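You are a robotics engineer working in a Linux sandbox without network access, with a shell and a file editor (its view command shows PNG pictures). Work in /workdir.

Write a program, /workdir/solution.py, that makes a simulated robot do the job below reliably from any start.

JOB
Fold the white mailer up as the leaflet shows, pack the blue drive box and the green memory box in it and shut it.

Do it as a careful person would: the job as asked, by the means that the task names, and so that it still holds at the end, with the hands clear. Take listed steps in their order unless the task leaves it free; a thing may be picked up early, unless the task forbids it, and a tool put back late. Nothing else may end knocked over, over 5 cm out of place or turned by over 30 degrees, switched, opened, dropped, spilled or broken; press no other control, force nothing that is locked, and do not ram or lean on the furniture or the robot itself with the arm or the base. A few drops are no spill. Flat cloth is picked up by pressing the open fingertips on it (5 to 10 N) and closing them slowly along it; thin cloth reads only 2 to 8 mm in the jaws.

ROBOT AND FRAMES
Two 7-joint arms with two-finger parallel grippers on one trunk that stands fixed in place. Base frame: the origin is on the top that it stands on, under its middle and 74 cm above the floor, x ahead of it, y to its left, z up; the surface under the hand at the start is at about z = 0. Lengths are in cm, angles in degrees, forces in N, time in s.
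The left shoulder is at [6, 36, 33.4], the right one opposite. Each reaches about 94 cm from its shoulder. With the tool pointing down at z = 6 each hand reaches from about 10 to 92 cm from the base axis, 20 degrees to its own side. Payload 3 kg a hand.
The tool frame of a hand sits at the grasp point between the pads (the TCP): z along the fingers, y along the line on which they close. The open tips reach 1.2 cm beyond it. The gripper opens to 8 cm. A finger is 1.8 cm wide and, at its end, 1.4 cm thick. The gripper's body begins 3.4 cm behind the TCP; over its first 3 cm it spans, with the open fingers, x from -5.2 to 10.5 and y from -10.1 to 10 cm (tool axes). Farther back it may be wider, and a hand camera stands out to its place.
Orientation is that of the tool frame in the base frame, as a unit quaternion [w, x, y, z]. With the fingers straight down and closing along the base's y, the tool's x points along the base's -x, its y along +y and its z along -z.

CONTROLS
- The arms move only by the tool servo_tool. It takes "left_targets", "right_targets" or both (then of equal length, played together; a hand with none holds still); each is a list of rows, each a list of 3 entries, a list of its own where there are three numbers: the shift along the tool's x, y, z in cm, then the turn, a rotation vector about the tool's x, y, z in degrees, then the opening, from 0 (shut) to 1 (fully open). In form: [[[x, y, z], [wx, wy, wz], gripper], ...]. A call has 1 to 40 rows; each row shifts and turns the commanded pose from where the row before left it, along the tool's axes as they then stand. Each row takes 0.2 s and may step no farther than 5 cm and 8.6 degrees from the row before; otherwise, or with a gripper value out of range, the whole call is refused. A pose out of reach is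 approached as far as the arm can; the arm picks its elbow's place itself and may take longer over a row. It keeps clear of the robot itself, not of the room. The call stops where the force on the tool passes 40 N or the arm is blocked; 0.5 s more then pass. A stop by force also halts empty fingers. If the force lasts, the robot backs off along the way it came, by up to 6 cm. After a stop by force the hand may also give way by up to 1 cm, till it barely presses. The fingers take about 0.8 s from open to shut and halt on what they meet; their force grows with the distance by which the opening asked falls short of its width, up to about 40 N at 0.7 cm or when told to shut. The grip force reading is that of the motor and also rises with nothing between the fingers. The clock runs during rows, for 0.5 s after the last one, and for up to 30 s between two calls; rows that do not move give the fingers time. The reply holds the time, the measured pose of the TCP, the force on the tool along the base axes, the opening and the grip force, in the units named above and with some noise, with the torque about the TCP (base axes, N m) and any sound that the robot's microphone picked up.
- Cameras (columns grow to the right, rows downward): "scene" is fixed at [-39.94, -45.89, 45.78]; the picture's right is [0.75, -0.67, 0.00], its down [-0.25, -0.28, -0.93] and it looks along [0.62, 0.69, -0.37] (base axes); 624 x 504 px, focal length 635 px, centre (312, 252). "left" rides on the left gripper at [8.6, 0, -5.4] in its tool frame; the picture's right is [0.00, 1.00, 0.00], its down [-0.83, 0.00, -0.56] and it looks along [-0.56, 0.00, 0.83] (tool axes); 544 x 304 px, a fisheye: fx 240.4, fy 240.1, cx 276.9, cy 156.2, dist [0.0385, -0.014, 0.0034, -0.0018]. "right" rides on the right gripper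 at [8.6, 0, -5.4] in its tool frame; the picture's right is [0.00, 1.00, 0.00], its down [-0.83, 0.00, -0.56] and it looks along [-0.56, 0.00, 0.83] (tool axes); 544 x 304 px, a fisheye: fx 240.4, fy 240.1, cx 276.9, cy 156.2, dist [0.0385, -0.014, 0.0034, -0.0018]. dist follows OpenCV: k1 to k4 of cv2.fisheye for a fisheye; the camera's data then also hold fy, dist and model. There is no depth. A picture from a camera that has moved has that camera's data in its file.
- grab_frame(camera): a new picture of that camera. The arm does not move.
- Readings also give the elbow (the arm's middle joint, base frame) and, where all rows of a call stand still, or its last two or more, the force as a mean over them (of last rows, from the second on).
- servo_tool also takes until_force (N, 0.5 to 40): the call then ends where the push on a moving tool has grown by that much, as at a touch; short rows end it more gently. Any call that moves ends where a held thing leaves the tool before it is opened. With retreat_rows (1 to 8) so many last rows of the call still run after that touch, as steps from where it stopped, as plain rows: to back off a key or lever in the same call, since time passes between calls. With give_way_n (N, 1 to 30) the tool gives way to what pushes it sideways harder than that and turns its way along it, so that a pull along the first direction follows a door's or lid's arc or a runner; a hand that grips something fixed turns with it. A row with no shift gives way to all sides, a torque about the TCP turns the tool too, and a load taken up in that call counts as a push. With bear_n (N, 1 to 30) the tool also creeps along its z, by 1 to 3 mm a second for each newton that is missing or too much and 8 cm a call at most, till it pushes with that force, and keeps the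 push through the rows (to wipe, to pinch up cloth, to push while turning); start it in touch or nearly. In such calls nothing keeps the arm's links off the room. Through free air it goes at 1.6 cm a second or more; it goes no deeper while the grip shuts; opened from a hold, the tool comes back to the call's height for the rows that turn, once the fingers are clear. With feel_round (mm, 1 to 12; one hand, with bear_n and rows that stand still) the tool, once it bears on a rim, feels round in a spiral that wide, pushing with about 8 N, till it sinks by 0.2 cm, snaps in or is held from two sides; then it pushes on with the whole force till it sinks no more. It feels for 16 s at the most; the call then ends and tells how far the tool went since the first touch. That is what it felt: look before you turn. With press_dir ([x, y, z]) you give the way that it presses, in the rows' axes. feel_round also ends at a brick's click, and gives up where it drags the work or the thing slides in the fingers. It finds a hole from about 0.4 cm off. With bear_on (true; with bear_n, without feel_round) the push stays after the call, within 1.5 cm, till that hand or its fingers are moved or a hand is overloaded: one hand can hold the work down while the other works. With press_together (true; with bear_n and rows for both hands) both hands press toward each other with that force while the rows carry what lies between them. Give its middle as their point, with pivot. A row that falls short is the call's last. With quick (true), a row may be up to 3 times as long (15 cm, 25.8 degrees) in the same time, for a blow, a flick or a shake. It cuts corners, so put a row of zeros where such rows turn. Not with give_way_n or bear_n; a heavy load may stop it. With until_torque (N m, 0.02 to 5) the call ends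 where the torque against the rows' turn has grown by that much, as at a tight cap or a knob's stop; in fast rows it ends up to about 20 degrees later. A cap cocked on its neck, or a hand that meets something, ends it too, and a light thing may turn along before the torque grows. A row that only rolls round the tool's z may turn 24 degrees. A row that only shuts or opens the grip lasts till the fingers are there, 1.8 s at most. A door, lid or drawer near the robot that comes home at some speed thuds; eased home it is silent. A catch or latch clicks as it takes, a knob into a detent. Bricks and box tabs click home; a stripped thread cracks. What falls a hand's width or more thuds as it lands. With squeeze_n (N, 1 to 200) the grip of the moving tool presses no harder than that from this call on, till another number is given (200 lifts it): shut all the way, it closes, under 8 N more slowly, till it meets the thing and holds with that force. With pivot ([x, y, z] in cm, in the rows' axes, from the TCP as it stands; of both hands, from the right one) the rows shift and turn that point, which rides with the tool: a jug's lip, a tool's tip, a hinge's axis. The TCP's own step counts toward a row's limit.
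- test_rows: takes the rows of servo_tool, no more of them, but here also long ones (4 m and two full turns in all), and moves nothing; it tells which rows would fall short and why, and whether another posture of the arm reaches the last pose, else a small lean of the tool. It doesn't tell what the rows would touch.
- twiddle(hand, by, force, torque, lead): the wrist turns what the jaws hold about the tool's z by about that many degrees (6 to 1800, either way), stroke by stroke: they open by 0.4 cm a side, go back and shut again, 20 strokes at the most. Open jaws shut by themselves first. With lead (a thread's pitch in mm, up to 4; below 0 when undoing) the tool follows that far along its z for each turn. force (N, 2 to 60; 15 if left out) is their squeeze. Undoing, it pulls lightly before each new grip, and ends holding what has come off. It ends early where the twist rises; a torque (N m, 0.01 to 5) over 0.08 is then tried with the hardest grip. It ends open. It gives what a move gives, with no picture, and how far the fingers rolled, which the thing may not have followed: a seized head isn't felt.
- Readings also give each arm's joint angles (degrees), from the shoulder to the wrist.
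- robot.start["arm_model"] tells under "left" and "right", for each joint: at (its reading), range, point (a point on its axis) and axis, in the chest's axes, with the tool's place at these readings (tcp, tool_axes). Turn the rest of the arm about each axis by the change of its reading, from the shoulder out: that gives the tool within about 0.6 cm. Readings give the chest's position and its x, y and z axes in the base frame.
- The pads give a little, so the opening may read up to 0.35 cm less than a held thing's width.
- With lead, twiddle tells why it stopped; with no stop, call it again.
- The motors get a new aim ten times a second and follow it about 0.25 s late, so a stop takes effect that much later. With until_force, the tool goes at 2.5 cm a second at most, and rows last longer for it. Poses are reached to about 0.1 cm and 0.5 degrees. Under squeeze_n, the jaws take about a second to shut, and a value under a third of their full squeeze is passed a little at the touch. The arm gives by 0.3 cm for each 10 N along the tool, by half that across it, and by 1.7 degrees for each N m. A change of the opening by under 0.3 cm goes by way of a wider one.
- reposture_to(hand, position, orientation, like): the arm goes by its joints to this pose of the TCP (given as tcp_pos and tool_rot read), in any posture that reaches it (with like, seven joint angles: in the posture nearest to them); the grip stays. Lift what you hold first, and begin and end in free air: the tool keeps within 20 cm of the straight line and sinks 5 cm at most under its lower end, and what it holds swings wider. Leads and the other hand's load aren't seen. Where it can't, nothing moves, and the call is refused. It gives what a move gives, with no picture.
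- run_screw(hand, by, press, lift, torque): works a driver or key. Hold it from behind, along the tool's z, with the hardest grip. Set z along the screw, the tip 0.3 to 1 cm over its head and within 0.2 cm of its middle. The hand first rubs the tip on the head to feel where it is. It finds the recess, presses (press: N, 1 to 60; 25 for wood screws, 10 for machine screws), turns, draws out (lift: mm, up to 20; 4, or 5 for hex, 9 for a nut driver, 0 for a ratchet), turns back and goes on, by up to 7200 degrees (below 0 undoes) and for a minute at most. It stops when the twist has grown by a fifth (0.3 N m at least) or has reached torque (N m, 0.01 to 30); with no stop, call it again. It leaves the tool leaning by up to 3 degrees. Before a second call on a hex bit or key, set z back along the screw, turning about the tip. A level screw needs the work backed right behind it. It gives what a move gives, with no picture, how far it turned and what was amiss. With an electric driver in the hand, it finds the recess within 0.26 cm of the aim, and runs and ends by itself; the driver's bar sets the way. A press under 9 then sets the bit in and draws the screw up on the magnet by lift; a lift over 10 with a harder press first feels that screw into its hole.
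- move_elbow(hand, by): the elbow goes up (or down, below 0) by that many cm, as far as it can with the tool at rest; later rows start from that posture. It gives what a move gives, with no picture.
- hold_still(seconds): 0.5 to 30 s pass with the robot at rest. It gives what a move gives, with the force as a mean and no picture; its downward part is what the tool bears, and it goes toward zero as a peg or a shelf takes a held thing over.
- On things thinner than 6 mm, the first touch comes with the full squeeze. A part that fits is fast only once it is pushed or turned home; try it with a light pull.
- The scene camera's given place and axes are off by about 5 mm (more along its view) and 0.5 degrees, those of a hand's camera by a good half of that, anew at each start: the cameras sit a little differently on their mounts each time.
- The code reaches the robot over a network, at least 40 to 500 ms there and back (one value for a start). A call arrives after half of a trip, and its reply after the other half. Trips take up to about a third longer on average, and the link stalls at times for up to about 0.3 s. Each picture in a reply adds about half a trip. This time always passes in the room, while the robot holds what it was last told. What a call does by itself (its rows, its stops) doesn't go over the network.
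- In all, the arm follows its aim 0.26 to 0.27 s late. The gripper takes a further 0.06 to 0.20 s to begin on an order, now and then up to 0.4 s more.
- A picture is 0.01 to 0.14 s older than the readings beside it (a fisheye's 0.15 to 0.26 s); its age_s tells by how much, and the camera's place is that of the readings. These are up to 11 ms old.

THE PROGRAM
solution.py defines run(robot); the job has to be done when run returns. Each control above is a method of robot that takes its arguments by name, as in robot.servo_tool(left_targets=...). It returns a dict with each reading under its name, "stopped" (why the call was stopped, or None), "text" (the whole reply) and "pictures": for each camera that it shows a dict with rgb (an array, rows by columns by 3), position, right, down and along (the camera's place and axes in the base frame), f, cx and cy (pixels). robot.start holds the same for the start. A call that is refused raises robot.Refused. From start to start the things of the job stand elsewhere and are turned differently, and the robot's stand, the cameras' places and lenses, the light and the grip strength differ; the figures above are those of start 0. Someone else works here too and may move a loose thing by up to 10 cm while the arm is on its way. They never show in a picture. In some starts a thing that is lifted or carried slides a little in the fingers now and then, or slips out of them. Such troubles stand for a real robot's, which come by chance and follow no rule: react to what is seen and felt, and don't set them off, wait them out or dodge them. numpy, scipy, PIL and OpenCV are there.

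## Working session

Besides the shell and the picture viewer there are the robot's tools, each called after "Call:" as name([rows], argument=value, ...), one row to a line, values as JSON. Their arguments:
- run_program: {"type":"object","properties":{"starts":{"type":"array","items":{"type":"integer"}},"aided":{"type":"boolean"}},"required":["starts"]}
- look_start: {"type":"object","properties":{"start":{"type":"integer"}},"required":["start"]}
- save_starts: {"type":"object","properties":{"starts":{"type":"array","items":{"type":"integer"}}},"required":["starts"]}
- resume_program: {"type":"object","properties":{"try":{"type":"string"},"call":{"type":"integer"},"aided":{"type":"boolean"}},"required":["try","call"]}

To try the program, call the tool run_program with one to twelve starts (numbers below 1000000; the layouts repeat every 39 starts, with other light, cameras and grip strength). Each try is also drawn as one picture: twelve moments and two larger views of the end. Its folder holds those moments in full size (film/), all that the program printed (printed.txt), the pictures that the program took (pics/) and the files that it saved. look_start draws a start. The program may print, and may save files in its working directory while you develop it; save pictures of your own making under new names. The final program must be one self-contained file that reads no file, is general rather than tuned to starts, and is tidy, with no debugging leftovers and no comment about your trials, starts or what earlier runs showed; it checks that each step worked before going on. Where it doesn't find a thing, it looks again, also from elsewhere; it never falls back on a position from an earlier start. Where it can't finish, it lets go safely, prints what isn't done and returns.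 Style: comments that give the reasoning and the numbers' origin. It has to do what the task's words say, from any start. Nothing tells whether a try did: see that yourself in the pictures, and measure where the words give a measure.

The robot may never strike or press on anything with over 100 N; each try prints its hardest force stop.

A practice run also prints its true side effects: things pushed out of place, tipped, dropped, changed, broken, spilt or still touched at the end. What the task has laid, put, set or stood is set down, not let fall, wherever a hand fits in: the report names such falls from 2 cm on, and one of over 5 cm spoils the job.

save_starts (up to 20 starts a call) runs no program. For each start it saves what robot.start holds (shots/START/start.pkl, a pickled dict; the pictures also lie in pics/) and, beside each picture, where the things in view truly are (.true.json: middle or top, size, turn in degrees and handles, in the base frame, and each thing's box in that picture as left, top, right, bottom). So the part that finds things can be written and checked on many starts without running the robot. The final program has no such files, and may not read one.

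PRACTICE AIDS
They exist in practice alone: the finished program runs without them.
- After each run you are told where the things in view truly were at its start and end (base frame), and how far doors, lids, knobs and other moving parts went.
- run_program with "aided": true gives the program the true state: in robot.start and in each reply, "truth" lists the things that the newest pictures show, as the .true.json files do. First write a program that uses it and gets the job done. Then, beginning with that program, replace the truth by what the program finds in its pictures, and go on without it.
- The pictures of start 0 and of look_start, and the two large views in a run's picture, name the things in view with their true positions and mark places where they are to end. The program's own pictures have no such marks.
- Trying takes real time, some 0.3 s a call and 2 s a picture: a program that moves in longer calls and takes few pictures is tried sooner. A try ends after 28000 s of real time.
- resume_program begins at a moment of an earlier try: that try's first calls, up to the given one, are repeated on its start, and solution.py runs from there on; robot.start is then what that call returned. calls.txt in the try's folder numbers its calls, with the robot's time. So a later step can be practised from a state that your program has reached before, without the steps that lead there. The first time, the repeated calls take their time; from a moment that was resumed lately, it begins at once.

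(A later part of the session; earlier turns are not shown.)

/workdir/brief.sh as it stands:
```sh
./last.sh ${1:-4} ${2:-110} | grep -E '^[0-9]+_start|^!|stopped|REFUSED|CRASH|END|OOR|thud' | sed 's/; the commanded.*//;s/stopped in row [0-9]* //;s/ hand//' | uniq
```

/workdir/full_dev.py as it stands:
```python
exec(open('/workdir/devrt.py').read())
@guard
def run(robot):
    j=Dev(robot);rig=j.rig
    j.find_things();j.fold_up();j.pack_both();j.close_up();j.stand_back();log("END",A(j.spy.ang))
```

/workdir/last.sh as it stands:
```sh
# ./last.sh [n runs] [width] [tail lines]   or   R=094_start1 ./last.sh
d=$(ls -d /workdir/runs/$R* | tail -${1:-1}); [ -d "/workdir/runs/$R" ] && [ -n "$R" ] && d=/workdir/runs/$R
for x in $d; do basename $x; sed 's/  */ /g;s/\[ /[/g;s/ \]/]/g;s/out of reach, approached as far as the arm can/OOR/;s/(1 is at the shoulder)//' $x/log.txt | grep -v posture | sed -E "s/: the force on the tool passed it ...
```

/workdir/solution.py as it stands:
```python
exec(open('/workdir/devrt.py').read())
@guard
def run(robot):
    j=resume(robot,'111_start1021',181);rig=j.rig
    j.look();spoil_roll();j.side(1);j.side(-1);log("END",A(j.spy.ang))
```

Call:
resume_program(try="111_start1021", call=181, aided=true)

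```text
start 1021: the program ran to its end; ended at 857 s after 100 calls; force stops 1, the hardest at 40 N; side effects: none; picture: runs/113_start1021/film.png
truly, at the start (base frame, cm): white mailer middle [24.1, 0.5, 0.2], turned 78.0 degrees; blue drive box middle [31.8, -32.2, 0.8], turned -137.0 degrees; white mailer inside top [23.7, 0.6, 0.3], turned 78.0 degrees; green memory box middle [26.3, 37.4, 0.8], turned 153.0 degrees; white mailer right front ear middle [34.5, 9.4, 0.2], turned to -0.0 degrees (shut 90.0, open 0.0); white mailer right inner wall middle [28.1, 18.4, 0.2], turned to 0.0 degrees (shut 90.0, open 0.0); white mailer right wall top middle [27.4, 15.3, 0.2], turned to 0.0 degrees (shut 90.0, open 0.0); white mailer right outer wall middle [26.7, 12.1, 0.2], turned to -0.0 degrees (shut 90.0, open 0.0); white mailer front wall middle [32.2, -1.3, 0.2], turned to 0.0 degrees (shut 90.0, open 0.0); white mailer left front ear middle [29.8, -11.8, 0.2], turned to -0.0 degrees (shut 90.0, open 0.0); white mailer right back ear middle [18.4, 12.9, 0.2], turned to 0.0 degrees (shut 90.0, open 0.0)
truly, at the end (base frame, cm): white mailer middle [26.6, 5.2, 0.2], turned 95.0 degrees; blue drive box middle [36.9, -41.1, 0.8], turned -90.0 degrees; white mailer inside top [26.2, 5.2, 0.3], turned 95.0 degrees; green memory box middle [36.0, 27.7, 0.8], turned -90.0 degrees; white mailer tuck flap middle [19.0, 4.5, 19.0], turned to -0.0 degrees (shut 90.0, open 0.0); white mailer lid middle [19.9, 4.6, 11.2], turned to -0.4 degrees (shut 90.0, open 0.0); white mailer right lid wing middle [19.0, 14.4, 11.3], turned to 0.2 degrees (shut 90.0, open 0.0); white mailer right wall top middle [25.8, 13.7, 6.1], turned to 88.1 degrees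 (shut 90.0, open 0.0); white mailer left lid wing middle [20.8, -5.2, 11.3], turned to 0.1 degrees (shut 90.0, open 0.0); white mailer left wall top middle [27.3, -3.3, 6.1], turned to 86.8 degrees (shut 90.0, open 0.0); white mailer right inner wall middle [25.8, 13.3, 3.2], turned to 91.2 degrees (shut 90.0, open 0.0); white mailer right outer wall middle [25.8, 14.0, 3.1], turned to 89.5 degrees (shut 90.0, open 0.0); white mailer back wall middle [20.8, 4.7, 3.1], turned to 83.6 degrees (shut 90.0, open 0.0); white mailer front wall middle [32.3, 5.7, 3.1], turned to 83.6 degrees (shut 90.0, open 0.0); white mailer left inner wall middle [27.3, -2.9, 3.2], turned to 92.5 degrees (shut 90.0, open 0.0); white mailer left back ear middle [24.0, -3.6, 3.2], turned to 89.4 degrees (shut 90.0, open 0.0)
truly, parts that move: white mailer right front ear turns from 90 (shut) to 0 (open) degrees: -0 at the start, -0 to 89.6 on the way, 89.4 at the end; white mailer right inner wall turns from 90 (shut) to 0 (open) degrees: 0 at the start, 0 to 110.8 on the way, 91.2 at the end; white mailer right wall top turns from 90 (shut) to 0 (open) degrees: 0 at the start, 0 to 91.2 on the way, 88.1 at the end; white mailer right outer wall turns from 90 (shut) to 0 (open) degrees: -0 at the start, -0 to 90.1 on the way, 89.5 at the end; white mailer front wall turns from 90 (shut) to 0 (open) degrees: 0 at the start, 0 to 91.3 on the way, 83.6 at the end; white mailer left front ear turns from 90 (shut) to 0 (open) degrees: -0 at the start, -0 to 91.8 on the way, 89.4 at the end; white mailer right back ear turns from 90 (shut) to 0 (open) degrees: 0 at the start, 0 to 89.6 on the way, 89.4 at the end; white mailer tuck flap turns from 90 (shut) to 0 (open) degrees: -0 at the start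, -0 to -0 on the way, -0 at the end
```

```bash
cd /workdir && ./last.sh 1 200 26
```

```text
113_start1021
183 t578 see [30. -9.8 99.5] | lbe78 ri34 rt58
 199>> stopped in row 3 (left hand) at 40 N
 206>> heard: click, click
216 t662 L2.6 l24:0.40 l24:0.48 see [29.4 -9.7 96.2] F84 B84 ro90 rt90 ri90 | lbe75 lfe78
221 t678 L2.8 see [26.9 4.9 95.1] | lbe75 lfe78
239 t729 R2.7 see [26.7 5.1 95.2] lo26 | lo21 lt6
259 t799 R1.9 see [26.5 5. 95.4] lo53 lt48 li51 | true [0.1 -0.3 -0.4] li41
! again 259 rolling a side over
 270>> heard: click, click
281 t857 R2.4 r24:0.61 see [26.3 5.1 95.1] lo90 lt90 li90 | true [0.1 -0.3 -0.1]
END ri91 B84 F84 rt88 ro90 lo90 lt87 li92
```

```bash
cd /workdir && cp full_dev.py solution.py
```

```text
(no output)
```

Call:
run_program(starts=[1018,1022,1023,1024,1025,1026,1027,1028,1029,1030,1031,1032], aided=true)

```text
start 1018: the program ran to its end; ended at 973 s after 359 calls; force stops 17, the hardest at 60 N; side effects: none; picture: runs/114_start1018/film.png
truly, at the start (base frame, cm): white mailer middle [8.1, -15.8, 0.2], turned -90.0 degrees; blue drive box middle [23.2, 14.7, 0.8], turned 58.0 degrees; white mailer inside top [8.5, -15.8, 0.3], turned -90.0 degrees; green memory box middle [25.0, -37.7, 0.8], turned 111.0 degrees; mailer leaflet middle [52.1, -8.4, 13.3], turned -91.0 degrees; white mailer tuck flap middle [32.4, -15.9, 0.2], turned to -0.0 degrees (shut 90.0, open 0.0)
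truly, at the end (base frame, cm): white mailer middle [27.4, -13.6, 0.2], turned 109.0 degrees; blue drive box middle [36.0, 20.9, 0.8], turned -90.0 degrees; white mailer inside top [27.0, -13.7, 0.3], turned 109.0 degrees; green memory box middle [45.0, -35.9, 0.8], turned 45.0 degrees; white mailer tuck flap middle [10.4, -19.5, 14.3], turned to -0.0 degrees (shut 90.0, open 0.0); white mailer lid middle [15.3, -17.8, 8.5], turned to -0.6 degrees (shut 90.0, open 0.0); white mailer left lid wing middle [18.5, -27.1, 8.5], turned to -1.4 degrees (shut 90.0, open 0.0); white mailer left back ear middle [25.2, -24.3, 3.7], turned to 66.2 degrees (shut 90.0, open 0.0); white mailer right lid wing middle [12.0, -8.5, 8.5], turned to 0.4 degrees (shut 90.0, open 0.0); white mailer left front ear middle [35.7, -20.7, 3.7], turned to 66.8 degrees (shut 90.0, open 0.0); white mailer back wall middle [20.5, -16.0, 2.4], turned to 48.6 degrees (shut 90.0, open 0.0); white mailer right inner wall middle [23.8, -3.4, 6.2], turned to 65.6 degrees (shut 90.0, open 0.0); white mailer front wall middle [34.2, -11.2, 2.4], turned to 51.3 degrees (shut 90.0, open 0.0); white mailer right back ear middle [19.0, -6.6, 3.7], turned to 68.8 degrees (shut 90.0, open 0.0); white mailer right front ear middle [29.5, -3.4, 3.8], turned to 81.3 degrees (shut 90.0, open 0.0); white mailer left outer wall middle [31.3, -24.7, 0.2], turned to 0.0 degrees (shut 90.0, open 0.0)
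truly, parts that move: white mailer tuck flap turns from 90 (shut) to 0 (open) degrees: -0 at the start, -0 to -0 on the way, -0 at the end; white mailer right lid wing turns from 90 (shut) to 0 (open) degrees: 0 at the start, -0.3 to 1.1 on the way, 0.4 at the end; white mailer right back ear turns from 90 (shut) to 0 (open) degrees: 0 at the start, 0 to 142.8 on the way, 68.8 at the end; white mailer right inner wall turns from 90 (shut) to 0 (open) degrees: 0 at the start, 0 to 112.7 on the way, 65.6 at the end; white mailer left inner wall turns from 90 (shut) to 0 (open) degrees: 0 at the start, 0 to 0.7 on the way, 0 at the end; white mailer left wall top turns from 90 (shut) to 0 (open) degrees: 0 at the start, -0.6 to 0 on the way, 0 at the end; white mailer left back ear turns from 90 (shut) to 0 (open) degrees: 0 at the start, 0 to 144.2 on the way, 66.2 at the end; white mailer left lid wing turns from 90 (shut) to 0 (open) degrees: 0 at the start, -1.4 to 1.4 on the way, -1.4 at the end

start 1022: the program ran to its end; ended at 1027 s after 358 calls; force stops 1, the hardest at 40 N; side effects: none; picture: runs/114_start1022/film.png
truly, at the start (base frame, cm): white mailer middle [8.9, -17.5, 0.2], turned -74.0 degrees; blue drive box middle [20.0, 11.1, 0.8], turned -78.0 degrees; white mailer inside top [9.3, -17.3, 0.3], turned -74.0 degrees; green memory box middle [34.5, -42.1, 0.8], turned -82.0 degrees; mailer leaflet middle [48.9, -5.1, 13.3], turned -70.0 degrees; mug middle [63.0, -65.0, 4.8], turned -50.0 degrees; white mailer tuck flap middle [32.3, -10.9, 0.2], turned to -0.0 degrees (shut 90.0, open 0.0); insulating tape middle [66.0, -51.0, 1.0], turned -90.0 degrees; white mailer right inner wall middle [13.8, -35.1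, 0.2], turned to 0.0 degrees (shut 90.0, open 0.0); white mailer right wall top middle [13.0, -32.0, 0.2], turned to 0.0 degrees (shut 90.0, open 0.0); white mailer lid middle [24.8, -13.0, 0.2], turned to -0.0 degrees (shut 90.0, open 0.0); white mailer right back ear middle [19.7, -25.7, 0.2], turned to 0.0 degrees (shut 90.0, open 0.0); white mailer right lid wing middle [27.5, -22.4, 0.2], turned to 0.0 degrees (shut 90.0, open 0.0); white mailer left lid wing middle [22.2, -3.5, 0.2], turned to 0.0 degrees (shut 90.0, open 0.0)
truly, at the end (base frame, cm): white mailer middle [23.8, -10.2, 0.2], turned 104.0 degrees; white mailer left wall top middle [25.9, -18.5, 6.1], turned to 88.7 degrees (shut 90.0, open 0.0); white mailer left outer wall middle [26.0, -18.8, 3.1], turned to 89.5 degrees (shut 90.0, open 0.0); white mailer left lid wing middle [25.7, -17.6, 3.8], turned to 92.2 degrees (shut 90.0, open 0.0); white mailer left inner wall middle [25.8, -18.1, 3.2], turned to 90.6 degrees (shut 90.0, open 0.0)
truly, parts that move: white mailer tuck flap turns from 90 (shut) to 0 (open) degrees: -0 at the start, -0 to 101.5 on the way, 89.5 at the end; white mailer right inner wall turns from 90 (shut) to 0 (open) degrees: 0 at the start, -0.9 to 110.8 on the way, 94.6 at the end; white mailer right wall top turns from 90 (shut) to 0 (open) degrees: 0 at the start, 0 to 94 on the way, 84.6 at the end; white mailer lid turns from 90 (shut) to 0 (open) degrees: -0 at the start, -1.6 to 89.6 on the way, 89.6 at the end; white mailer right back ear turns from 90 (shut) to 0 (open) degrees: 0 at the start, 0 to 144.3 on the way, 89.5 at the end; white mailer right lid wing turns from 90 (shut) to 0 (open) degrees: 0 at the start, 0 to 163.1 on the way, 93.7 at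 the end; white mailer left lid wing turns from 90 (shut) to 0 (open) degrees: 0 at the start, -1.4 to 160.8 on the way, 92.2 at the end; white mailer right outer wall turns from 90 (shut) to 0 (open) degrees: -0 at the start, -0 to 90.4 on the way, 89.5 at the end

start 1023: the program ran to its end; ended at 881 s after 326 calls; force stops 0; side effects: none; picture: runs/114_start1023/film.png
truly, at the start (base frame, cm): white mailer middle [25.7, -4.4, 0.2], turned 88.0 degrees; blue drive box middle [28.4, -33.6, 0.8], turned 65.0 degrees; white mailer inside top [25.3, -4.4, 0.3], turned 88.0 degrees; green memory box middle [28.6, 28.8, 0.8], turned 47.0 degrees; white mailer right front ear middle [34.4, 6.1, 0.2], turned to -0.0 degrees (shut 90.0, open 0.0); white mailer left front ear middle [33.5, -15.6, 0.2], turned to -0.0 degrees (shut 90.0, open 0.0); white mailer left inner wall middle [25.0, -22.7, 0.2], turned to 0.0 degrees (shut 90.0, open 0.0); white mailer front wall middle [34.1, -4.8, 0.2], turned to 0.0 degrees (shut 90.0, open 0.0); white mailer left wall top middle [25.2, -19.5, 0.2], turned to 0.0 degrees (shut 90.0, open 0.0); white mailer left outer wall middle [25.3, -16.2, 0.2], turned to -0.0 degrees (shut 90.0, open 0.0); white mailer right wall top middle [26.3, 10.6, 0.2], turned to 0.0 degrees (shut 90.0, open 0.0); white mailer right inner wall middle [26.5, 13.9, 0.2], turned to 0.0 degrees (shut 90.0, open 0.0); white mailer right outer wall middle [26.2, 7.3, 0.2], turned to -0.0 degrees (shut 90.0, open 0.0)
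truly, at the end (base frame, cm): white mailer middle [27.7, -9.9, 0.2], turned 59.0 degrees; blue drive box middle [27.2, -9.5, 2.7], turned 38.0 degrees; white mailer inside top [27.3, -9.7, 0.3], turned 59.0 degrees; green memory box middle [27.5, -9.9, 1.1], turned -30.0 degrees; white mailer left wall top middle [23.3, -17.2, 6.1], turned to 85.8 degrees (shut 90.0, open 0.0); white mailer left outer wall middle [23.1, -17.5, 3.1], turned to 89.5 degrees (shut 90.0, open 0.0); white mailer left lid wing middle [23.8, -16.4, 3.8], turned to 92.8 degrees (shut 90.0, open 0.0); white mailer left inner wall middle [23.5, -16.9, 3.2], turned to 93.4 degrees (shut 90.0, open 0.0)
truly, parts that move: white mailer right front ear turns from 90 (shut) to 0 (open) degrees: -0 at the start, -0 to 143.8 on the way, 89.4 at the end; white mailer left front ear turns from 90 (shut) to 0 (open) degrees: -0 at the start, -0 to 144 on the way, 89.4 at the end; white mailer left inner wall turns from 90 (shut) to 0 (open) degrees: 0 at the start, 0 to 110.1 on the way, 93.4 at the end; white mailer front wall turns from 90 (shut) to 0 (open) degrees: 0 at the start, 0 to 85.8 on the way, 83.9 at the end; white mailer left wall top turns from 90 (shut) to 0 (open) degrees: 0 at the start, -0.6 to 89.6 on the way, 85.8 at the end; white mailer left outer wall turns from 90 (shut) to 0 (open) degrees: -0 at the start, -0 to 90.5 on the way, 89.5 at the end; white mailer right wall top turns from 90 (shut) to 0 (open) degrees: 0 at the start, 0 to 97.5 on the way, 88.7 at the end; white mailer right inner wall turns from 90 (shut) to 0 (open) degrees: 0 at the start, 0 to 109.5 on the way, 90.6 at the end

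start 1024: the program ran to its end; ended at 1066 s after 342 calls; force stops 1, the hardest at 40 N; side effects: none; picture: runs/114_start1024/film.png
truly, at the start (base frame, cm): white mailer middle [21.1, -2.2, 0.2], turned 90.0 degrees; blue drive box middle [30.6, -29.8, 0.8], turned -65.0 degrees; white mailer inside top [20.7, -2.2, 0.3], turned 90.0 degrees; green memory box middle [29.6, 29.7, 0.8], turned 146.0 degrees; white mailer left front ear middle [29.3, -13.1, 0.2], turned to -0.0 degrees (shut 90.0, open 0.0)
truly, at the end (base frame, cm): white mailer middle [27.7, -9.5, 0.2], turned 60.0 degrees; blue drive box middle [26.9, -9.4, 2.7], turned -101.0 degrees; white mailer inside top [27.4, -9.3, 0.3], turned 60.0 degrees; green memory box middle [27.3, -8.9, 1.1], turned -30.0 degrees; white mailer left wall top middle [23.5, -16.8, 6.1], turned to 84.9 degrees (shut 90.0, open 0.0); white mailer left front ear middle [26.4, -18.5, 3.2], turned to 89.4 degrees (shut 90.0, open 0.0); white mailer left lid wing middle [23.9, -16.1, 3.9], turned to 92.1 degrees (shut 90.0, open 0.0); white mailer left outer wall middle [23.3, -17.1, 3.1], turned to 89.5 degrees (shut 90.0, open 0.0); white mailer left inner wall middle [23.7, -16.5, 3.2], turned to 94.4 degrees (shut 90.0, open 0.0)
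truly, parts that move: white mailer left front ear turns from 90 (shut) to 0 (open) degrees: -0 at the start, -0 to 144.5 on the way, 89.4 at the end; white mailer left inner wall turns from 90 (shut) to 0 (open) degrees: 0 at the start, 0 to 109.9 on the way, 94.4 at the end; white mailer right inner wall turns from 90 (shut) to 0 (open) degrees: 0 at the start, 0 to 106.8 on the way, 89.9 at the end; white mailer right wall top turns from 90 (shut) to 0 (open) degrees: 0 at the start, 0 to 97.9 on the way, 89.4 at the end; white mailer right outer wall turns from 90 (shut) to 0 (open) degrees: -0 at the start, -0 to 90.5 on the way, 89.5 at the end; white mailer right back ear turns from 90 (shut) to 0 (open) degrees: 0 at the start, 0 to 142.2 on the way, 89.5 at the end; white mailer right front ear turns from 90 (shut) to 0 (open) degrees: -0 at the start, -0 to 144.5 on the way, 89.4 at the end; white mailer right lid wing turns from 90 (shut) to 0 (open) degrees: 0 at the start, 0 to 163.8 on the way, 94.5 at the end

start 1025: the program ran to its end; ended at 926 s after 321 calls; force stops 0; side effects: none; picture: runs/114_start1025/film.png
truly, at the start (base frame, cm): white mailer middle [24.7, -1.2, 0.2], turned 86.0 degrees; blue drive box middle [24.8, -34.0, 0.8], turned 127.0 degrees; white mailer inside top [24.3, -1.2, 0.3], turned 86.0 degrees; green memory box middle [7.3, 20.3, 0.8], turned -56.0 degrees; white mailer right front ear middle [33.7, 9.0, 0.2], turned to -0.0 degrees (shut 90.0, open 0.0); white mailer left front ear middle [32.0, -12.7, 0.2], turned to -0.0 degrees (shut 90.0, open 0.0); white mailer left inner wall middle [23.3, -19.5, 0.2], turned to 0.0 degrees (shut 90.0, open 0.0); white mailer left wall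 top middle [23.5, -16.2, 0.2], turned to 0.0 degrees (shut 90.0, open 0.0); white mailer front wall middle [33.0, -1.9, 0.2], turned to 0.0 degrees (shut 90.0, open 0.0); white mailer left outer wall middle [23.8, -13.0, 0.2], turned to -0.0 degrees (shut 90.0, open 0.0); white mailer right inner wall middle [26.1, 17.1, 0.2], turned to 0.0 degrees (shut 90.0, open 0.0); white mailer right wall top middle [25.9, 13.8, 0.2], turned to 0.0 degrees (shut 90.0, open 0.0); white mailer right outer wall middle [25.6, 10.6, 0.2], turned to -0.0 degrees (shut 90.0, open 0.0)
truly, at the end (base frame, cm): white mailer middle [27.6, -9.9, 0.2], turned 60.0 degrees; blue drive box middle [26.8, -9.8, 2.7], turned -101.0 degrees; white mailer inside top [27.2, -9.7, 0.3], turned 60.0 degrees; green memory box middle [27.6, -9.6, 1.1], turned -31.0 degrees; white mailer left wall top middle [23.3, -17.3, 6.1], turned to 85.9 degrees (shut 90.0, open 0.0); white mailer left lid wing middle [23.7, -16.6, 3.8], turned to 90.6 degrees (shut 90.0, open 0.0); white mailer left outer wall middle [23.1, -17.6, 3.1], turned to 89.5 degrees (shut 90.0, open 0.0); white mailer left inner wall middle [23.5, -17.0, 3.2], turned to 93.4 degrees (shut 90.0, open 0.0)
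truly, parts that move: white mailer right front ear turns from 90 (shut) to 0 (open) degrees: -0 at the start, -0 to 140.7 on the way, 89.4 at the end; white mailer left front ear turns from 90 (shut) to 0 (open) degrees: -0 at the start, -0 to 145.7 on the way, 89.4 at the end; white mailer left inner wall turns from 90 (shut) to 0 (open) degrees: 0 at the start, 0 to 109.8 on the way, 93.4 at the end; white mailer left wall top turns from 90 (shut) to 0 (open) degrees: 0 at the start, -0.7 to 90.5 on the way, 85.9 at the end; white mailer front wall turns from 90 (shut) to 0 (open) degrees: 0 at the start, -0.1 to 85.7 on the way, 83.9 at the end; white mailer left outer wall turns from 90 (shut) to 0 (open) degrees: -0 at the start, -0 to 90.5 on the way, 89.5 at the end; white mailer right inner wall turns from 90 (shut) to 0 (open) degrees: 0 at the start, 0 to 108.3 on the way, 90.4 at the end; white mailer right wall top turns from 90 (shut) to 0 (open) degrees: 0 at the start, 0 to 97.5 on the way, 88.9 at the end

start 1026: the program ran to its end; ended at 1010 s after 390 calls; force stops 2, the hardest at 63 N; side effects: none; picture: runs/114_start1026/film.png
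truly, at the start (base frame, cm): white mailer middle [20.7, -6.6, 0.2], turned 72.0 degrees; blue drive box middle [27.0, -35.5, 0.8], turned -1.0 degrees; white mailer inside top [20.4, -6.5, 0.3], turned 72.0 degrees; green memory box middle [10.0, 19.1, 0.8], turned 103.0 degrees; white mailer right front ear middle [31.9, 1.1, 0.2], turned to -0.0 degrees (shut 90.0, open 0.0); white mailer right inner wall middle [26.5, 10.8, 0.2], turned to 0.0 degrees (shut 90.0, open 0.0); white mailer right wall top middle [25.5, 7.7, 0.2], turned to 0.0 degrees (shut 90.0, open 0.0); white mailer front wall middle [28.6, -9.2, 0.2], turned to 0.0 degrees (shut 90.0, open 0.0); white mailer right outer wall middle [24.4, 4.6, 0.2], turned to -0.0 degrees (shut 90.0, open 0.0)
truly, at the end (base frame, cm): white mailer middle [28.6, -9.2, 0.2], turned 59.0 degrees; white mailer tuck flap middle [33.1, -11.9, 4.6], turned to 94.5 degrees (shut 90.0, open 0.0); white mailer front wall middle [33.5, -12.2, 3.1], turned to 83.8 degrees (shut 90.0, open 0.0); white mailer left wall top middle [24.2, -16.5, 6.1], turned to 86.2 degrees (shut 90.0, open 0.0); white mailer lid middle [28.6, -9.2, 6.6], turned to 82.5 degrees (shut 90.0, open 0.0); white mailer left inner wall middle [24.4, -16.2, 3.2], turned to 93.1 degrees (shut 90.0, open 0.0); white mailer left outer wall middle [24.0, -16.8, 3.1], turned to 89.5 degrees (shut 90.0, open 0.0); white mailer right wall top middle [33.0, -1.9, 6.1], turned to 89.3 degrees (shut 90.0, open 0.0); white mailer right front ear middle [35.9, -3.7, 3.2], turned to 89.4 degrees (shut 90.0, open 0.0); white mailer right lid wing middle [32.8, -2.8, 4.5], turned to 89.8 degrees (shut 90.0, open 0.0); white mailer right inner wall middle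 [32.8, -2.3, 3.2], turned to 90.0 degrees (shut 90.0, open 0.0); white mailer right outer wall middle [33.2, -1.7, 3.1], turned to 89.5 degrees (shut 90.0, open 0.0); white mailer back wall middle [24.1, -6.5, 3.1], turned to 91.3 degrees (shut 90.0, open 0.0)
truly, parts that move: white mailer right front ear turns from 90 (shut) to 0 (open) degrees: -0 at the start, -0 to 143 on the way, 89.4 at the end; white mailer right inner wall turns from 90 (shut) to 0 (open) degrees: 0 at the start, 0 to 108.3 on the way, 90 at the end; white mailer right wall top turns from 90 (shut) to 0 (open) degrees: 0 at the start, 0 to 98.7 on the way, 89.3 at the end; white mailer front wall turns from 90 (shut) to 0 (open) degrees: 0 at the start, 0 to 87.1 on the way, 83.8 at the end; white mailer right outer wall turns from 90 (shut) to 0 (open) degrees: -0 at the start, -0 to 90.5 on the way, 89.5 at the end; white mailer left front ear turns from 90 (shut) to 0 (open) degrees: -0 at the start, -0 to 145.7 on the way, 89.4 at the end; white mailer left inner wall turns from 90 (shut) to 0 (open) degrees: 0 at the start, 0 to 110.2 on the way, 93.1 at the end; white mailer right back ear turns from 90 (shut) to 0 (open) degrees: 0 at the start, 0 to 141.7 on the way, 89.5 at the end

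start 1027: the program ran to its end; ended at 962 s after 347 calls; force stops 0; side effects: none; picture: runs/114_start1027/film.png
truly, at the start (base frame, cm): white mailer middle [18.6, 12.8, 0.2], turned 102.0 degrees; blue drive box middle [16.1, -20.2, 0.8], turned 18.0 degrees; white mailer inside top [18.2, 12.7, 0.3], turned 102.0 degrees; green memory box middle [20.3, 54.6, 0.8], turned -77.0 degrees; white mailer left front ear middle [28.9, 3.9, 0.2], turned to -0.0 degrees (shut 90.0, open 0.0); white mailer front wall middle [26.8, 14.5, 0.2], turned to 0.0 degrees (shut 90.0, open 0.0); white mailer left outer wall middle [21.0, 1.3, 0.2], turned to -0.0 degrees (shut 90.0, open 0.0); white mailer left wall top middle [21.7, -2.0, 0.2], turned to 0.0 degrees (shut 90.0, open 0.0); white mailer left inner wall middle [22.4, -5.1, 0.2], turned to 0.0 degrees (shut 90.0, open 0.0); white mailer right front ear middle [24.5, 25.1, 0.2], turned to -0.0 degrees (shut 90.0, open 0.0)
truly, at the end (base frame, cm): white mailer middle [27.8, -9.5, 0.2], turned 61.0 degrees; blue drive box middle [27.1, -9.0, 2.7], turned 42.0 degrees; white mailer inside top [27.4, -9.4, 0.3], turned 61.0 degrees; green memory box middle [27.3, -9.0, 1.1], turned -28.0 degrees; white mailer left wall top middle [23.7, -17.0, 6.1], turned to 84.5 degrees (shut 90.0, open 0.0); white mailer left lid wing middle [24.1, -16.3, 3.9], turned to 90.4 degrees (shut 90.0, open 0.0); white mailer left outer wall middle [23.5, -17.3, 3.1], turned to 89.5 degrees (shut 90.0, open 0.0); white mailer left inner wall middle [23.9, -16.7, 3.2], turned to 94.7 degrees (shut 90.0, open 0.0)
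truly, parts that move: white mailer left front ear turns from 90 (shut) to 0 (open) degrees: -0 at the start, -0 to 143.3 on the way, 89.4 at the end; white mailer front wall turns from 90 (shut) to 0 (open) degrees: 0 at the start, -0.1 to 86.7 on the way, 83.9 at the end; white mailer left outer wall turns from 90 (shut) to 0 (open) degrees: -0 at the start, -0.1 to 90.4 on the way, 89.5 at the end; white mailer left wall top turns from 90 (shut) to 0 (open) degrees: 0 at the start, -0.7 to 89.6 on the way, 84.5 at the end; white mailer left inner wall turns from 90 (shut) to 0 (open) degrees: 0 at the start, -1.6 to 111.3 on the way, 94.7 at the end; white mailer right front ear turns from 90 (shut) to 0 (open) degrees: -0 at the start, -0 to 143.2 on the way, 89.4 at the end; white mailer right inner wall turns from 90 (shut) to 0 (open) degrees: 0 at the start, 0 to 109.2 on the way, 90.1 at the end; white mailer right wall top turns from 90 (shut) to 0 (open) degrees: 0 at the start, 0 to 98.4 on the way, 89.2 at the end

start 1028: the program ran to its end; ended at 888 s after 306 calls; force stops 0; side effects: none; picture: runs/114_start1028/film.png
truly, at the start (base frame, cm): white mailer middle [30.0, -16.2, 0.2], turned 73.0 degrees; blue drive box middle [25.2, -45.6, 0.8], turned 20.0 degrees; white mailer inside top [29.6, -16.1, 0.3], turned 73.0 degrees; green memory box middle [18.8, 12.4, 0.8], turned 157.0 degrees; white mailer right front ear middle [41.1, -8.3, 0.2], turned to -0.0 degrees (shut 90.0, open 0.0); white mailer right inner wall middle [35.5, 1.2, 0.2], turned to 0.0 degrees (shut 90.0, open 0.0); white mailer right wall top middle [34.5, -1.9, 0.2], turned to 0.0 degrees (shut 90.0, open 0.0); white mailer right outer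 wall middle [33.5, -5.0, 0.2], turned to -0.0 degrees (shut 90.0, open 0.0); white mailer front wall middle [37.9, -18.7, 0.2], turned to 0.0 degrees (shut 90.0, open 0.0)
truly, at the end (base frame, cm): white mailer middle [28.0, -9.7, 0.2], turned 60.0 degrees; blue drive box middle [27.3, -9.6, 2.7], turned 80.0 degrees; white mailer inside top [27.6, -9.5, 0.3], turned 60.0 degrees; green memory box middle [27.6, -9.6, 1.1], turned -30.0 degrees; white mailer left wall top middle [23.7, -17.1, 6.1], turned to 85.1 degrees (shut 90.0, open 0.0); white mailer left lid wing middle [24.2, -16.4, 4.0], turned to 88.9 degrees (shut 90.0, open 0.0); white mailer left outer wall middle [23.6, -17.4, 3.1], turned to 89.5 degrees (shut 90.0, open 0.0); white mailer left inner wall middle [23.9, -16.7, 3.2], turned to 94.2 degrees (shut 90.0, open 0.0)
truly, parts that move: white mailer right front ear turns from 90 (shut) to 0 (open) degrees: -0 at the start, -0 to 143.5 on the way, 89.4 at the end; white mailer right inner wall turns from 90 (shut) to 0 (open) degrees: 0 at the start, 0 to 109.2 on the way, 90.3 at the end; white mailer right wall top turns from 90 (shut) to 0 (open) degrees: 0 at the start, 0 to 98 on the way, 89 at the end; white mailer right outer wall turns from 90 (shut) to 0 (open) degrees: -0 at the start, -0 to 90.4 on the way, 89.5 at the end; white mailer front wall turns from 90 (shut) to 0 (open) degrees: 0 at the start, 0 to 87.2 on the way, 84 at the end; white mailer left inner wall turns from 90 (shut) to 0 (open) degrees: 0 at the start, 0 to 110.3 on the way, 94.2 at the end; white mailer left wall top turns from 90 (shut) to 0 (open) degrees: 0 at the start, -0.6 to 89.9 on the way, 85.1 at the end; white mailer left front ear turns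 from 90 (shut) to 0 (open) degrees: -0 at the start, -0 to 144.8 on the way, 89.4 at the end

start 1029: the program ran to its end; ended at 965 s after 332 calls; force stops 1, the hardest at 40 N; side effects: none; picture: runs/114_start1029/film.png
truly, at the start (base frame, cm): white mailer middle [21.4, -5.7, 0.2], turned 71.0 degrees; blue drive box middle [27.0, -27.7, 0.8], turned 28.0 degrees; white mailer inside top [21.0, -5.6, 0.3], turned 71.0 degrees; green memory box middle [20.3, 21.6, 0.8], turned -174.0 degrees; white mailer left front ear middle [25.6, -18.7, 0.2], turned to -0.0 degrees (shut 90.0, open 0.0); white mailer front wall middle [29.3, -8.4, 0.2], turned to 0.0 degrees (shut 90.0, open 0.0)
truly, at the end (base frame, cm): white mailer middle [28.1, -9.7, 0.2], turned 61.0 degrees; blue drive box middle [27.3, -9.4, 2.7], turned -100.0 degrees; white mailer inside top [27.7, -9.5, 0.3], turned 61.0 degrees; green memory box middle [27.7, -9.5, 1.1], turned -29.0 degrees; white mailer left wall top middle [24.0, -17.2, 6.1], turned to 86.4 degrees (shut 90.0, open 0.0); white mailer left front ear middle [26.9, -18.8, 3.2], turned to 89.4 degrees (shut 90.0, open 0.0); white mailer left outer wall middle [23.8, -17.4, 3.1], turned to 89.5 degrees (shut 90.0, open 0.0); white mailer left lid wing middle [24.3, -16.5, 3.8], turned to 88.9 degrees (shut 90.0, open 0.0); white mailer left inner wall middle [24.1, -16.8, 3.2], turned to 92.8 degrees (shut 90.0, open 0.0)
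truly, parts that move: white mailer left front ear turns from 90 (shut) to 0 (open) degrees: -0 at the start, -0 to 143.7 on the way, 89.4 at the end; white mailer front wall turns from 90 (shut) to 0 (open) degrees: 0 at the start, -0.3 to 86.6 on the way, 84.2 at the end; white mailer left inner wall turns from 90 (shut) to 0 (open) degrees: 0 at the start, -1.5 to 109.9 on the way, 92.8 at the end; white mailer right inner wall turns from 90 (shut) to 0 (open) degrees: 0 at the start, 0 to 107.8 on the way, 89.3 at the end; white mailer right back ear turns from 90 (shut) to 0 (open) degrees: 0 at the start, 0 to 143.5 on the way, 89.5 at the end; white mailer right wall top turns from 90 (shut) to 0 (open) degrees: 0 at the start, 0 to 98.3 on the way, 90 at the end; white mailer right outer wall turns from 90 (shut) to 0 (open) degrees: -0 at the start, -0 to 90.4 on the way, 89.5 at the end; white mailer right lid wing turns from 90 (shut) to 0 (open) degrees: 0 at the start, 0 to 164.7 on the way, 94.8 at the end

start 1030: the program ran to its end; ended at 982 s after 353 calls; force stops 3, the hardest at 41 N; side effects: none; picture: runs/114_start1030/film.png
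truly, at the start (base frame, cm): white mailer middle [24.2, 13.2, 0.2], turned 97.0 degrees; blue drive box middle [2.8, -14.7, 0.8], turned 14.0 degrees; white mailer inside top [23.8, 13.1, 0.3], turned 97.0 degrees; green memory box middle [25.7, 47.5, 0.8], turned 68.0 degrees; white mailer left front ear middle [33.6, 3.3, 0.2], turned to -0.0 degrees (shut 90.0, open 0.0); white mailer front wall middle [32.5, 14.1, 0.2], turned to 0.0 degrees (shut 90.0, open 0.0); white mailer left wall top middle [26.0, -1.8, 0.2], turned to 0.0 degrees (shut 90.0, open 0.0); white mailer left inner wall middle [26.4, -5.0, 0.2], turned to 0.0 degrees (shut 90.0, open 0.0); white mailer left outer wall middle [25.6, 1.4, 0.2], turned to -0.0 degrees (shut 90.0, open 0.0)
truly, at the end (base frame, cm): white mailer middle [27.8, -10.1, 0.2], turned 59.0 degrees; blue drive box middle [27.2, -9.5, 2.7], turned 40.0 degrees; white mailer inside top [27.5, -9.9, 0.3], turned 59.0 degrees; green memory box middle [27.3, -9.7, 1.1], turned -30.0 degrees; white mailer left wall top middle [23.5, -17.4, 6.1], turned to 84.7 degrees (shut 90.0, open 0.0); white mailer left outer wall middle [23.3, -17.7, 3.1], turned to 89.5 degrees (shut 90.0, open 0.0); white mailer left lid wing middle [24.0, -16.6, 3.8], turned to 93.9 degrees (shut 90.0, open 0.0); white mailer left inner wall middle [23.7, -17.1, 3.2], turned to 94.5 degrees (shut 90.0, open 0.0)
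truly, parts that move: white mailer left front ear turns from 90 (shut) to 0 (open) degrees: -0 at the start, -0 to 145.4 on the way, 89.4 at the end; white mailer front wall turns from 90 (shut) to 0 (open) degrees: 0 at the start, -0.3 to 88.6 on the way, 83.9 at the end; white mailer left wall top turns from 90 (shut) to 0 (open) degrees: 0 at the start, -0.7 to 90.2 on the way, 84.7 at the end; white mailer left inner wall turns from 90 (shut) to 0 (open) degrees: 0 at the start, 0 to 109.2 on the way, 94.5 at the end; white mailer left outer wall turns from 90 (shut) to 0 (open) degrees: -0 at the start, -0.1 to 90.5 on the way, 89.5 at the end; white mailer right inner wall turns from 90 (shut) to 0 (open) degrees: 0 at the start, -0.9 to 109.1 on the way, 90.4 at the end; white mailer right wall top turns from 90 (shut) to 0 (open) degrees: 0 at the start, 0 to 98.2 on the way, 88.9 at the end; white mailer right front ear turns from 90 (shut) to 0 (open) degrees: -0 at the start, -0 to 145.5 on the way, 89.4 at the end

start 1031: the program ran to its end; ended at 1012 s after 322 calls; force stops 0; side effects: none; picture: runs/114_start1031/film.png
truly, at the start (base frame, cm): white mailer middle [21.9, -21.2, 0.2], turned 51.0 degrees; blue drive box middle [22.5, -57.5, 0.8], turned -62.0 degrees; white mailer inside top [21.6, -21.0, 0.3], turned 51.0 degrees; green memory box middle [9.3, 19.6, 0.8], turned 156.0 degrees; white mailer right front ear middle [35.1, -17.9, 0.2], turned to -0.0 degrees (shut 90.0, open 0.0); white mailer right inner wall middle [33.4, -6.9, 0.2], turned to 0.0 degrees (shut 90.0, open 0.0); white mailer right wall top middle [31.4, -9.4, 0.2], turned to 0.0 degrees (shut 90.0, open 0.0); white mailer right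 outer wall middle [29.3, -12.0, 0.2], turned to -0.0 degrees (shut 90.0, open 0.0); white mailer front wall middle [28.4, -26.4, 0.2], turned to 0.0 degrees (shut 90.0, open 0.0)
truly, at the end (base frame, cm): white mailer middle [27.5, -10.1, 0.2], turned 60.0 degrees; blue drive box middle [26.9, -9.9, 2.7], turned -101.0 degrees; white mailer inside top [27.1, -9.9, 0.3], turned 60.0 degrees; green memory box middle [27.2, -9.9, 1.1], turned -30.0 degrees; white mailer left wall top middle [23.2, -17.5, 6.1], turned to 85.9 degrees (shut 90.0, open 0.0); white mailer left front ear middle [26.1, -19.2, 3.2], turned to 89.4 degrees (shut 90.0, open 0.0); white mailer left outer wall middle [23.1, -17.8, 3.1], turned to 89.5 degrees (shut 90.0, open 0.0); white mailer left lid wing middle [23.6, -16.7, 3.7], turned to 92.0 degrees (shut 90.0, open 0.0); white mailer left inner wall middle [23.4, -17.2, 3.2], turned to 93.4 degrees (shut 90.0, open 0.0)
truly, parts that move: white mailer right front ear turns from 90 (shut) to 0 (open) degrees: -0 at the start, -0 to 145.3 on the way, 89.4 at the end; white mailer right inner wall turns from 90 (shut) to 0 (open) degrees: 0 at the start, 0 to 103.8 on the way, 89.3 at the end; white mailer right wall top turns from 90 (shut) to 0 (open) degrees: 0 at the start, 0 to 98 on the way, 90 at the end; white mailer right outer wall turns from 90 (shut) to 0 (open) degrees: -0 at the start, -0 to 90.5 on the way, 89.5 at the end; white mailer front wall turns from 90 (shut) to 0 (open) degrees: 0 at the start, 0 to 87.9 on the way, 84.1 at the end; white mailer left front ear turns from 90 (shut) to 0 (open) degrees: -0 at the start, -0 to 146.3 on the way, 89.4 at the end; white mailer left outer wall turns from 90 (shut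) to 0 (open) degrees: -0 at the start, -0 to 90.4 on the way, 89.5 at the end; white mailer left wall top turns from 90 (shut) to 0 (open) degrees: 0 at the start, -0.6 to 89.8 on the way, 85.9 at the end

start 1032: the program ran to its end; ended at 1080 s after 381 calls; force stops 0; side effects: none; picture: runs/114_start1032/film.png
truly, at the start (base frame, cm): white mailer middle [12.8, -19.1, 0.2], turned -69.0 degrees; blue drive box middle [31.0, 14.7, 0.8], turned 85.0 degrees; white mailer inside top [13.1, -18.9, 0.3], turned -69.0 degrees; green memory box middle [14.3, -59.2, 0.8], turned -149.0 degrees; mailer leaflet middle [52.4, -18.2, 13.3], turned -92.0 degrees; white mailer tuck flap middle [35.6, -10.5, 0.2], turned to -0.0 degrees (shut 90.0, open 0.0); white mailer lid middle [28.2, -13.3, 0.2], turned to -0.0 degrees (shut 90.0, open 0.0); white mailer right lid wing middle [31.8, -22.5, 0.2], turned to 0.0 degrees (shut 90.0, open 0.0); white mailer left lid wing middle [24.8, -4.0, 0.2], turned to 0.0 degrees (shut 90.0, open 0.0)
truly, at the end (base frame, cm): white mailer left wall top middle [26.1, -18.2, 6.1], turned to 89.4 degrees (shut 90.0, open 0.0); white mailer left outer wall middle [26.2, -18.5, 3.1], turned to 89.5 degrees (shut 90.0, open 0.0); white mailer left lid wing middle [26.0, -17.5, 3.9], turned to 88.9 degrees (shut 90.0, open 0.0); white mailer left inner wall middle [26.0, -17.9, 3.2], turned to 89.9 degrees (shut 90.0, open 0.0); mailer leaflet middle [52.4, -18.2, 13.3], turned -92.0 degrees
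truly, parts that move: white mailer tuck flap turns from 90 (shut) to 0 (open) degrees: -0 at the start, -0.3 to 100.9 on the way, 90.5 at the end; white mailer lid turns from 90 (shut) to 0 (open) degrees: -0 at the start, -2.5 to 88.5 on the way, 88.5 at the end; white mailer right lid wing turns from 90 (shut) to 0 (open) degrees: 0 at the start, 0 to 164.3 on the way, 94.6 at the end; white mailer left lid wing turns from 90 (shut) to 0 (open) degrees: 0 at the start, -0.3 to 153.1 on the way, 88.9 at the end; white mailer right inner wall turns from 90 (shut) to 0 (open) degrees: 0 at the start, 0 to 106.3 on the way, 90.4 at the end; white mailer right wall top turns from 90 (shut) to 0 (open) degrees: 0 at the start, -0.2 to 98.2 on the way, 88.9 at the end; white mailer right back ear turns from 90 (shut) to 0 (open) degrees: 0 at the start, 0 to 141.8 on the way, 89.5 at the end; white mailer right outer wall turns from 90 (shut) to 0 (open) degrees: -0 at the start, -0 to 90.4 on the way, 89.5 at the end
```

```bash
cd /workdir; ./brief.sh 12 130
```

```text
114_start1018
 180>> (right) at 40 N
 191>> (left) at 40 N
! again 214 rolling a side over
 222>> (left) at 43 N
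! 222 rolling a side over: (left) at 43 N (the readin
! again 232 rolling a side over
 242>> (right) at 43 N
! 242 rolling a side over: (right) at 43 N (the readi
! again 252 rolling a side over
 261>> (right) at 47 N
! 261 rolling a side over: (right) at 47 N (the readi
! again 270 rolling a side over
 276>> (left) at 51 N
! 276 moving the mailer: (left) at 51 N
 283>> (left) at 40 N
 285>> (left) at 40 N
 287>> (left) at 45 N
! 287 moving the mailer: (left) at 45 N
 306>> (left) at 44 N
! 306 moving the mailer: (left) at 44 N
 313>> (left) at 60 N
! 313 moving the mailer: (left) at 60 N
 320>> (left) at 56 N
! 320 moving the mailer: (left) at 56 N
 327>> (left) at 45 N
! 327 moving the mailer: (left) at 45 N
 334>> (left) at 51 N
! 334 moving the mailer: (left) at 51 N
 341>> (left) at 51 N
! 341 moving the mailer: (left) at 51 N
 348>> (left) at 46 N
! 348 moving the mailer: (left) at 46 N
 355>> (left) at 46 N
! 355 moving the mailer: (left) at 46 N
CRASH Unfinished('moving the mailer') [('st', 71), ('step', 113), ('make_room', 103), ('attempt', 72), ('attempt', 52)]
114_start1022
 185>> (right) at 40 N
END T90 ri95 rt85 L90 rw94 lw92 ro90 li91 lt89 lo90 B91 F84
114_start1023
! 237 packing the blue box: the box is no longer where it was
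END li93 F84 lt86 lo90 rt89 ri91 ro90 rw92 B91 L90 T89 lw93
114_start1024
 237>> (right) at 40 N
! 239 packing the green box: the box is not in the jaws
END li94 ri90 rt89 ro90 rw94 B91 F84 L89 T90 lo90 lt85 lw92
114_start1025
END li93 lt86 F84 lo90 ri90 rt89 ro90 rw90 B91 L89 T90 lw91
114_start1026
 234>> (right): the held thing left the tool
! 235 packing the green box: the box is not in the jaws
 313>> (right) at 46 N
! 313 shutting the lid: (right) at 46 N
! again 322 shutting the lid
 326>> (left) at 63 N
! 326 moving the mailer: (left) at 63 N
! 336 moving the mailer: the mailer does not look as it should
! 342 moving the mailer: the mailer does not look as it should
! 348 moving the mailer: the mailer does not look as it should
! 354 moving the mailer: the mailer does not look as it should
! 360 moving the mailer: the mailer does not look as it should
! 366 moving the mailer: the mailer does not look as it should
! 372 moving the mailer: the mailer does not look as it should
! 378 moving the mailer: the mailer does not look as it should
! 384 moving the mailer: the mailer does not look as it should
! 390 moving the mailer: the mailer does not look as it should
CRASH Unfinished('moving the mailer') [('st', 71), ('step', 113), ('make_room', 103), ('attempt', 72), ('attempt', 52)]
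114_start1027
! again 207 lifting a side
END F84 lo90 lt84 li95 ri90 rt89 ro90 B91 L88 lw90 T90 rw94
114_start1028
END ri90 rt89 ro90 F84 li94 lt85 lo90 rw90 L88 T91 B91 lw89
114_start1029
 163>> (right) at 40 N
! again 200 lifting a side
END F84 li93 ri89 rt90 ro90 rw95 B91 L90 T89 lw89 lo90 lt86
114_start1030
 60>> (right) at 40 N
 65>> (left) at 41 N
! 65 folding a back ear: (left) at 41 N (the reading
! again 72 folding a back ear
 146>> (left) at 40 N
END F84 lt85 li94 lo90 ri90 rt89 ro90 B91 L90 rw94 lw94 T89
114_start1031
END ri89 rt90 ro90 F84 lo90 lt86 li93 rw90 T89 L90 B91 lw92
114_start1032
END T90 L88 rw95 lw89 ri90 rt89 ro90 li90 lt89 lo90 B91 F84
```

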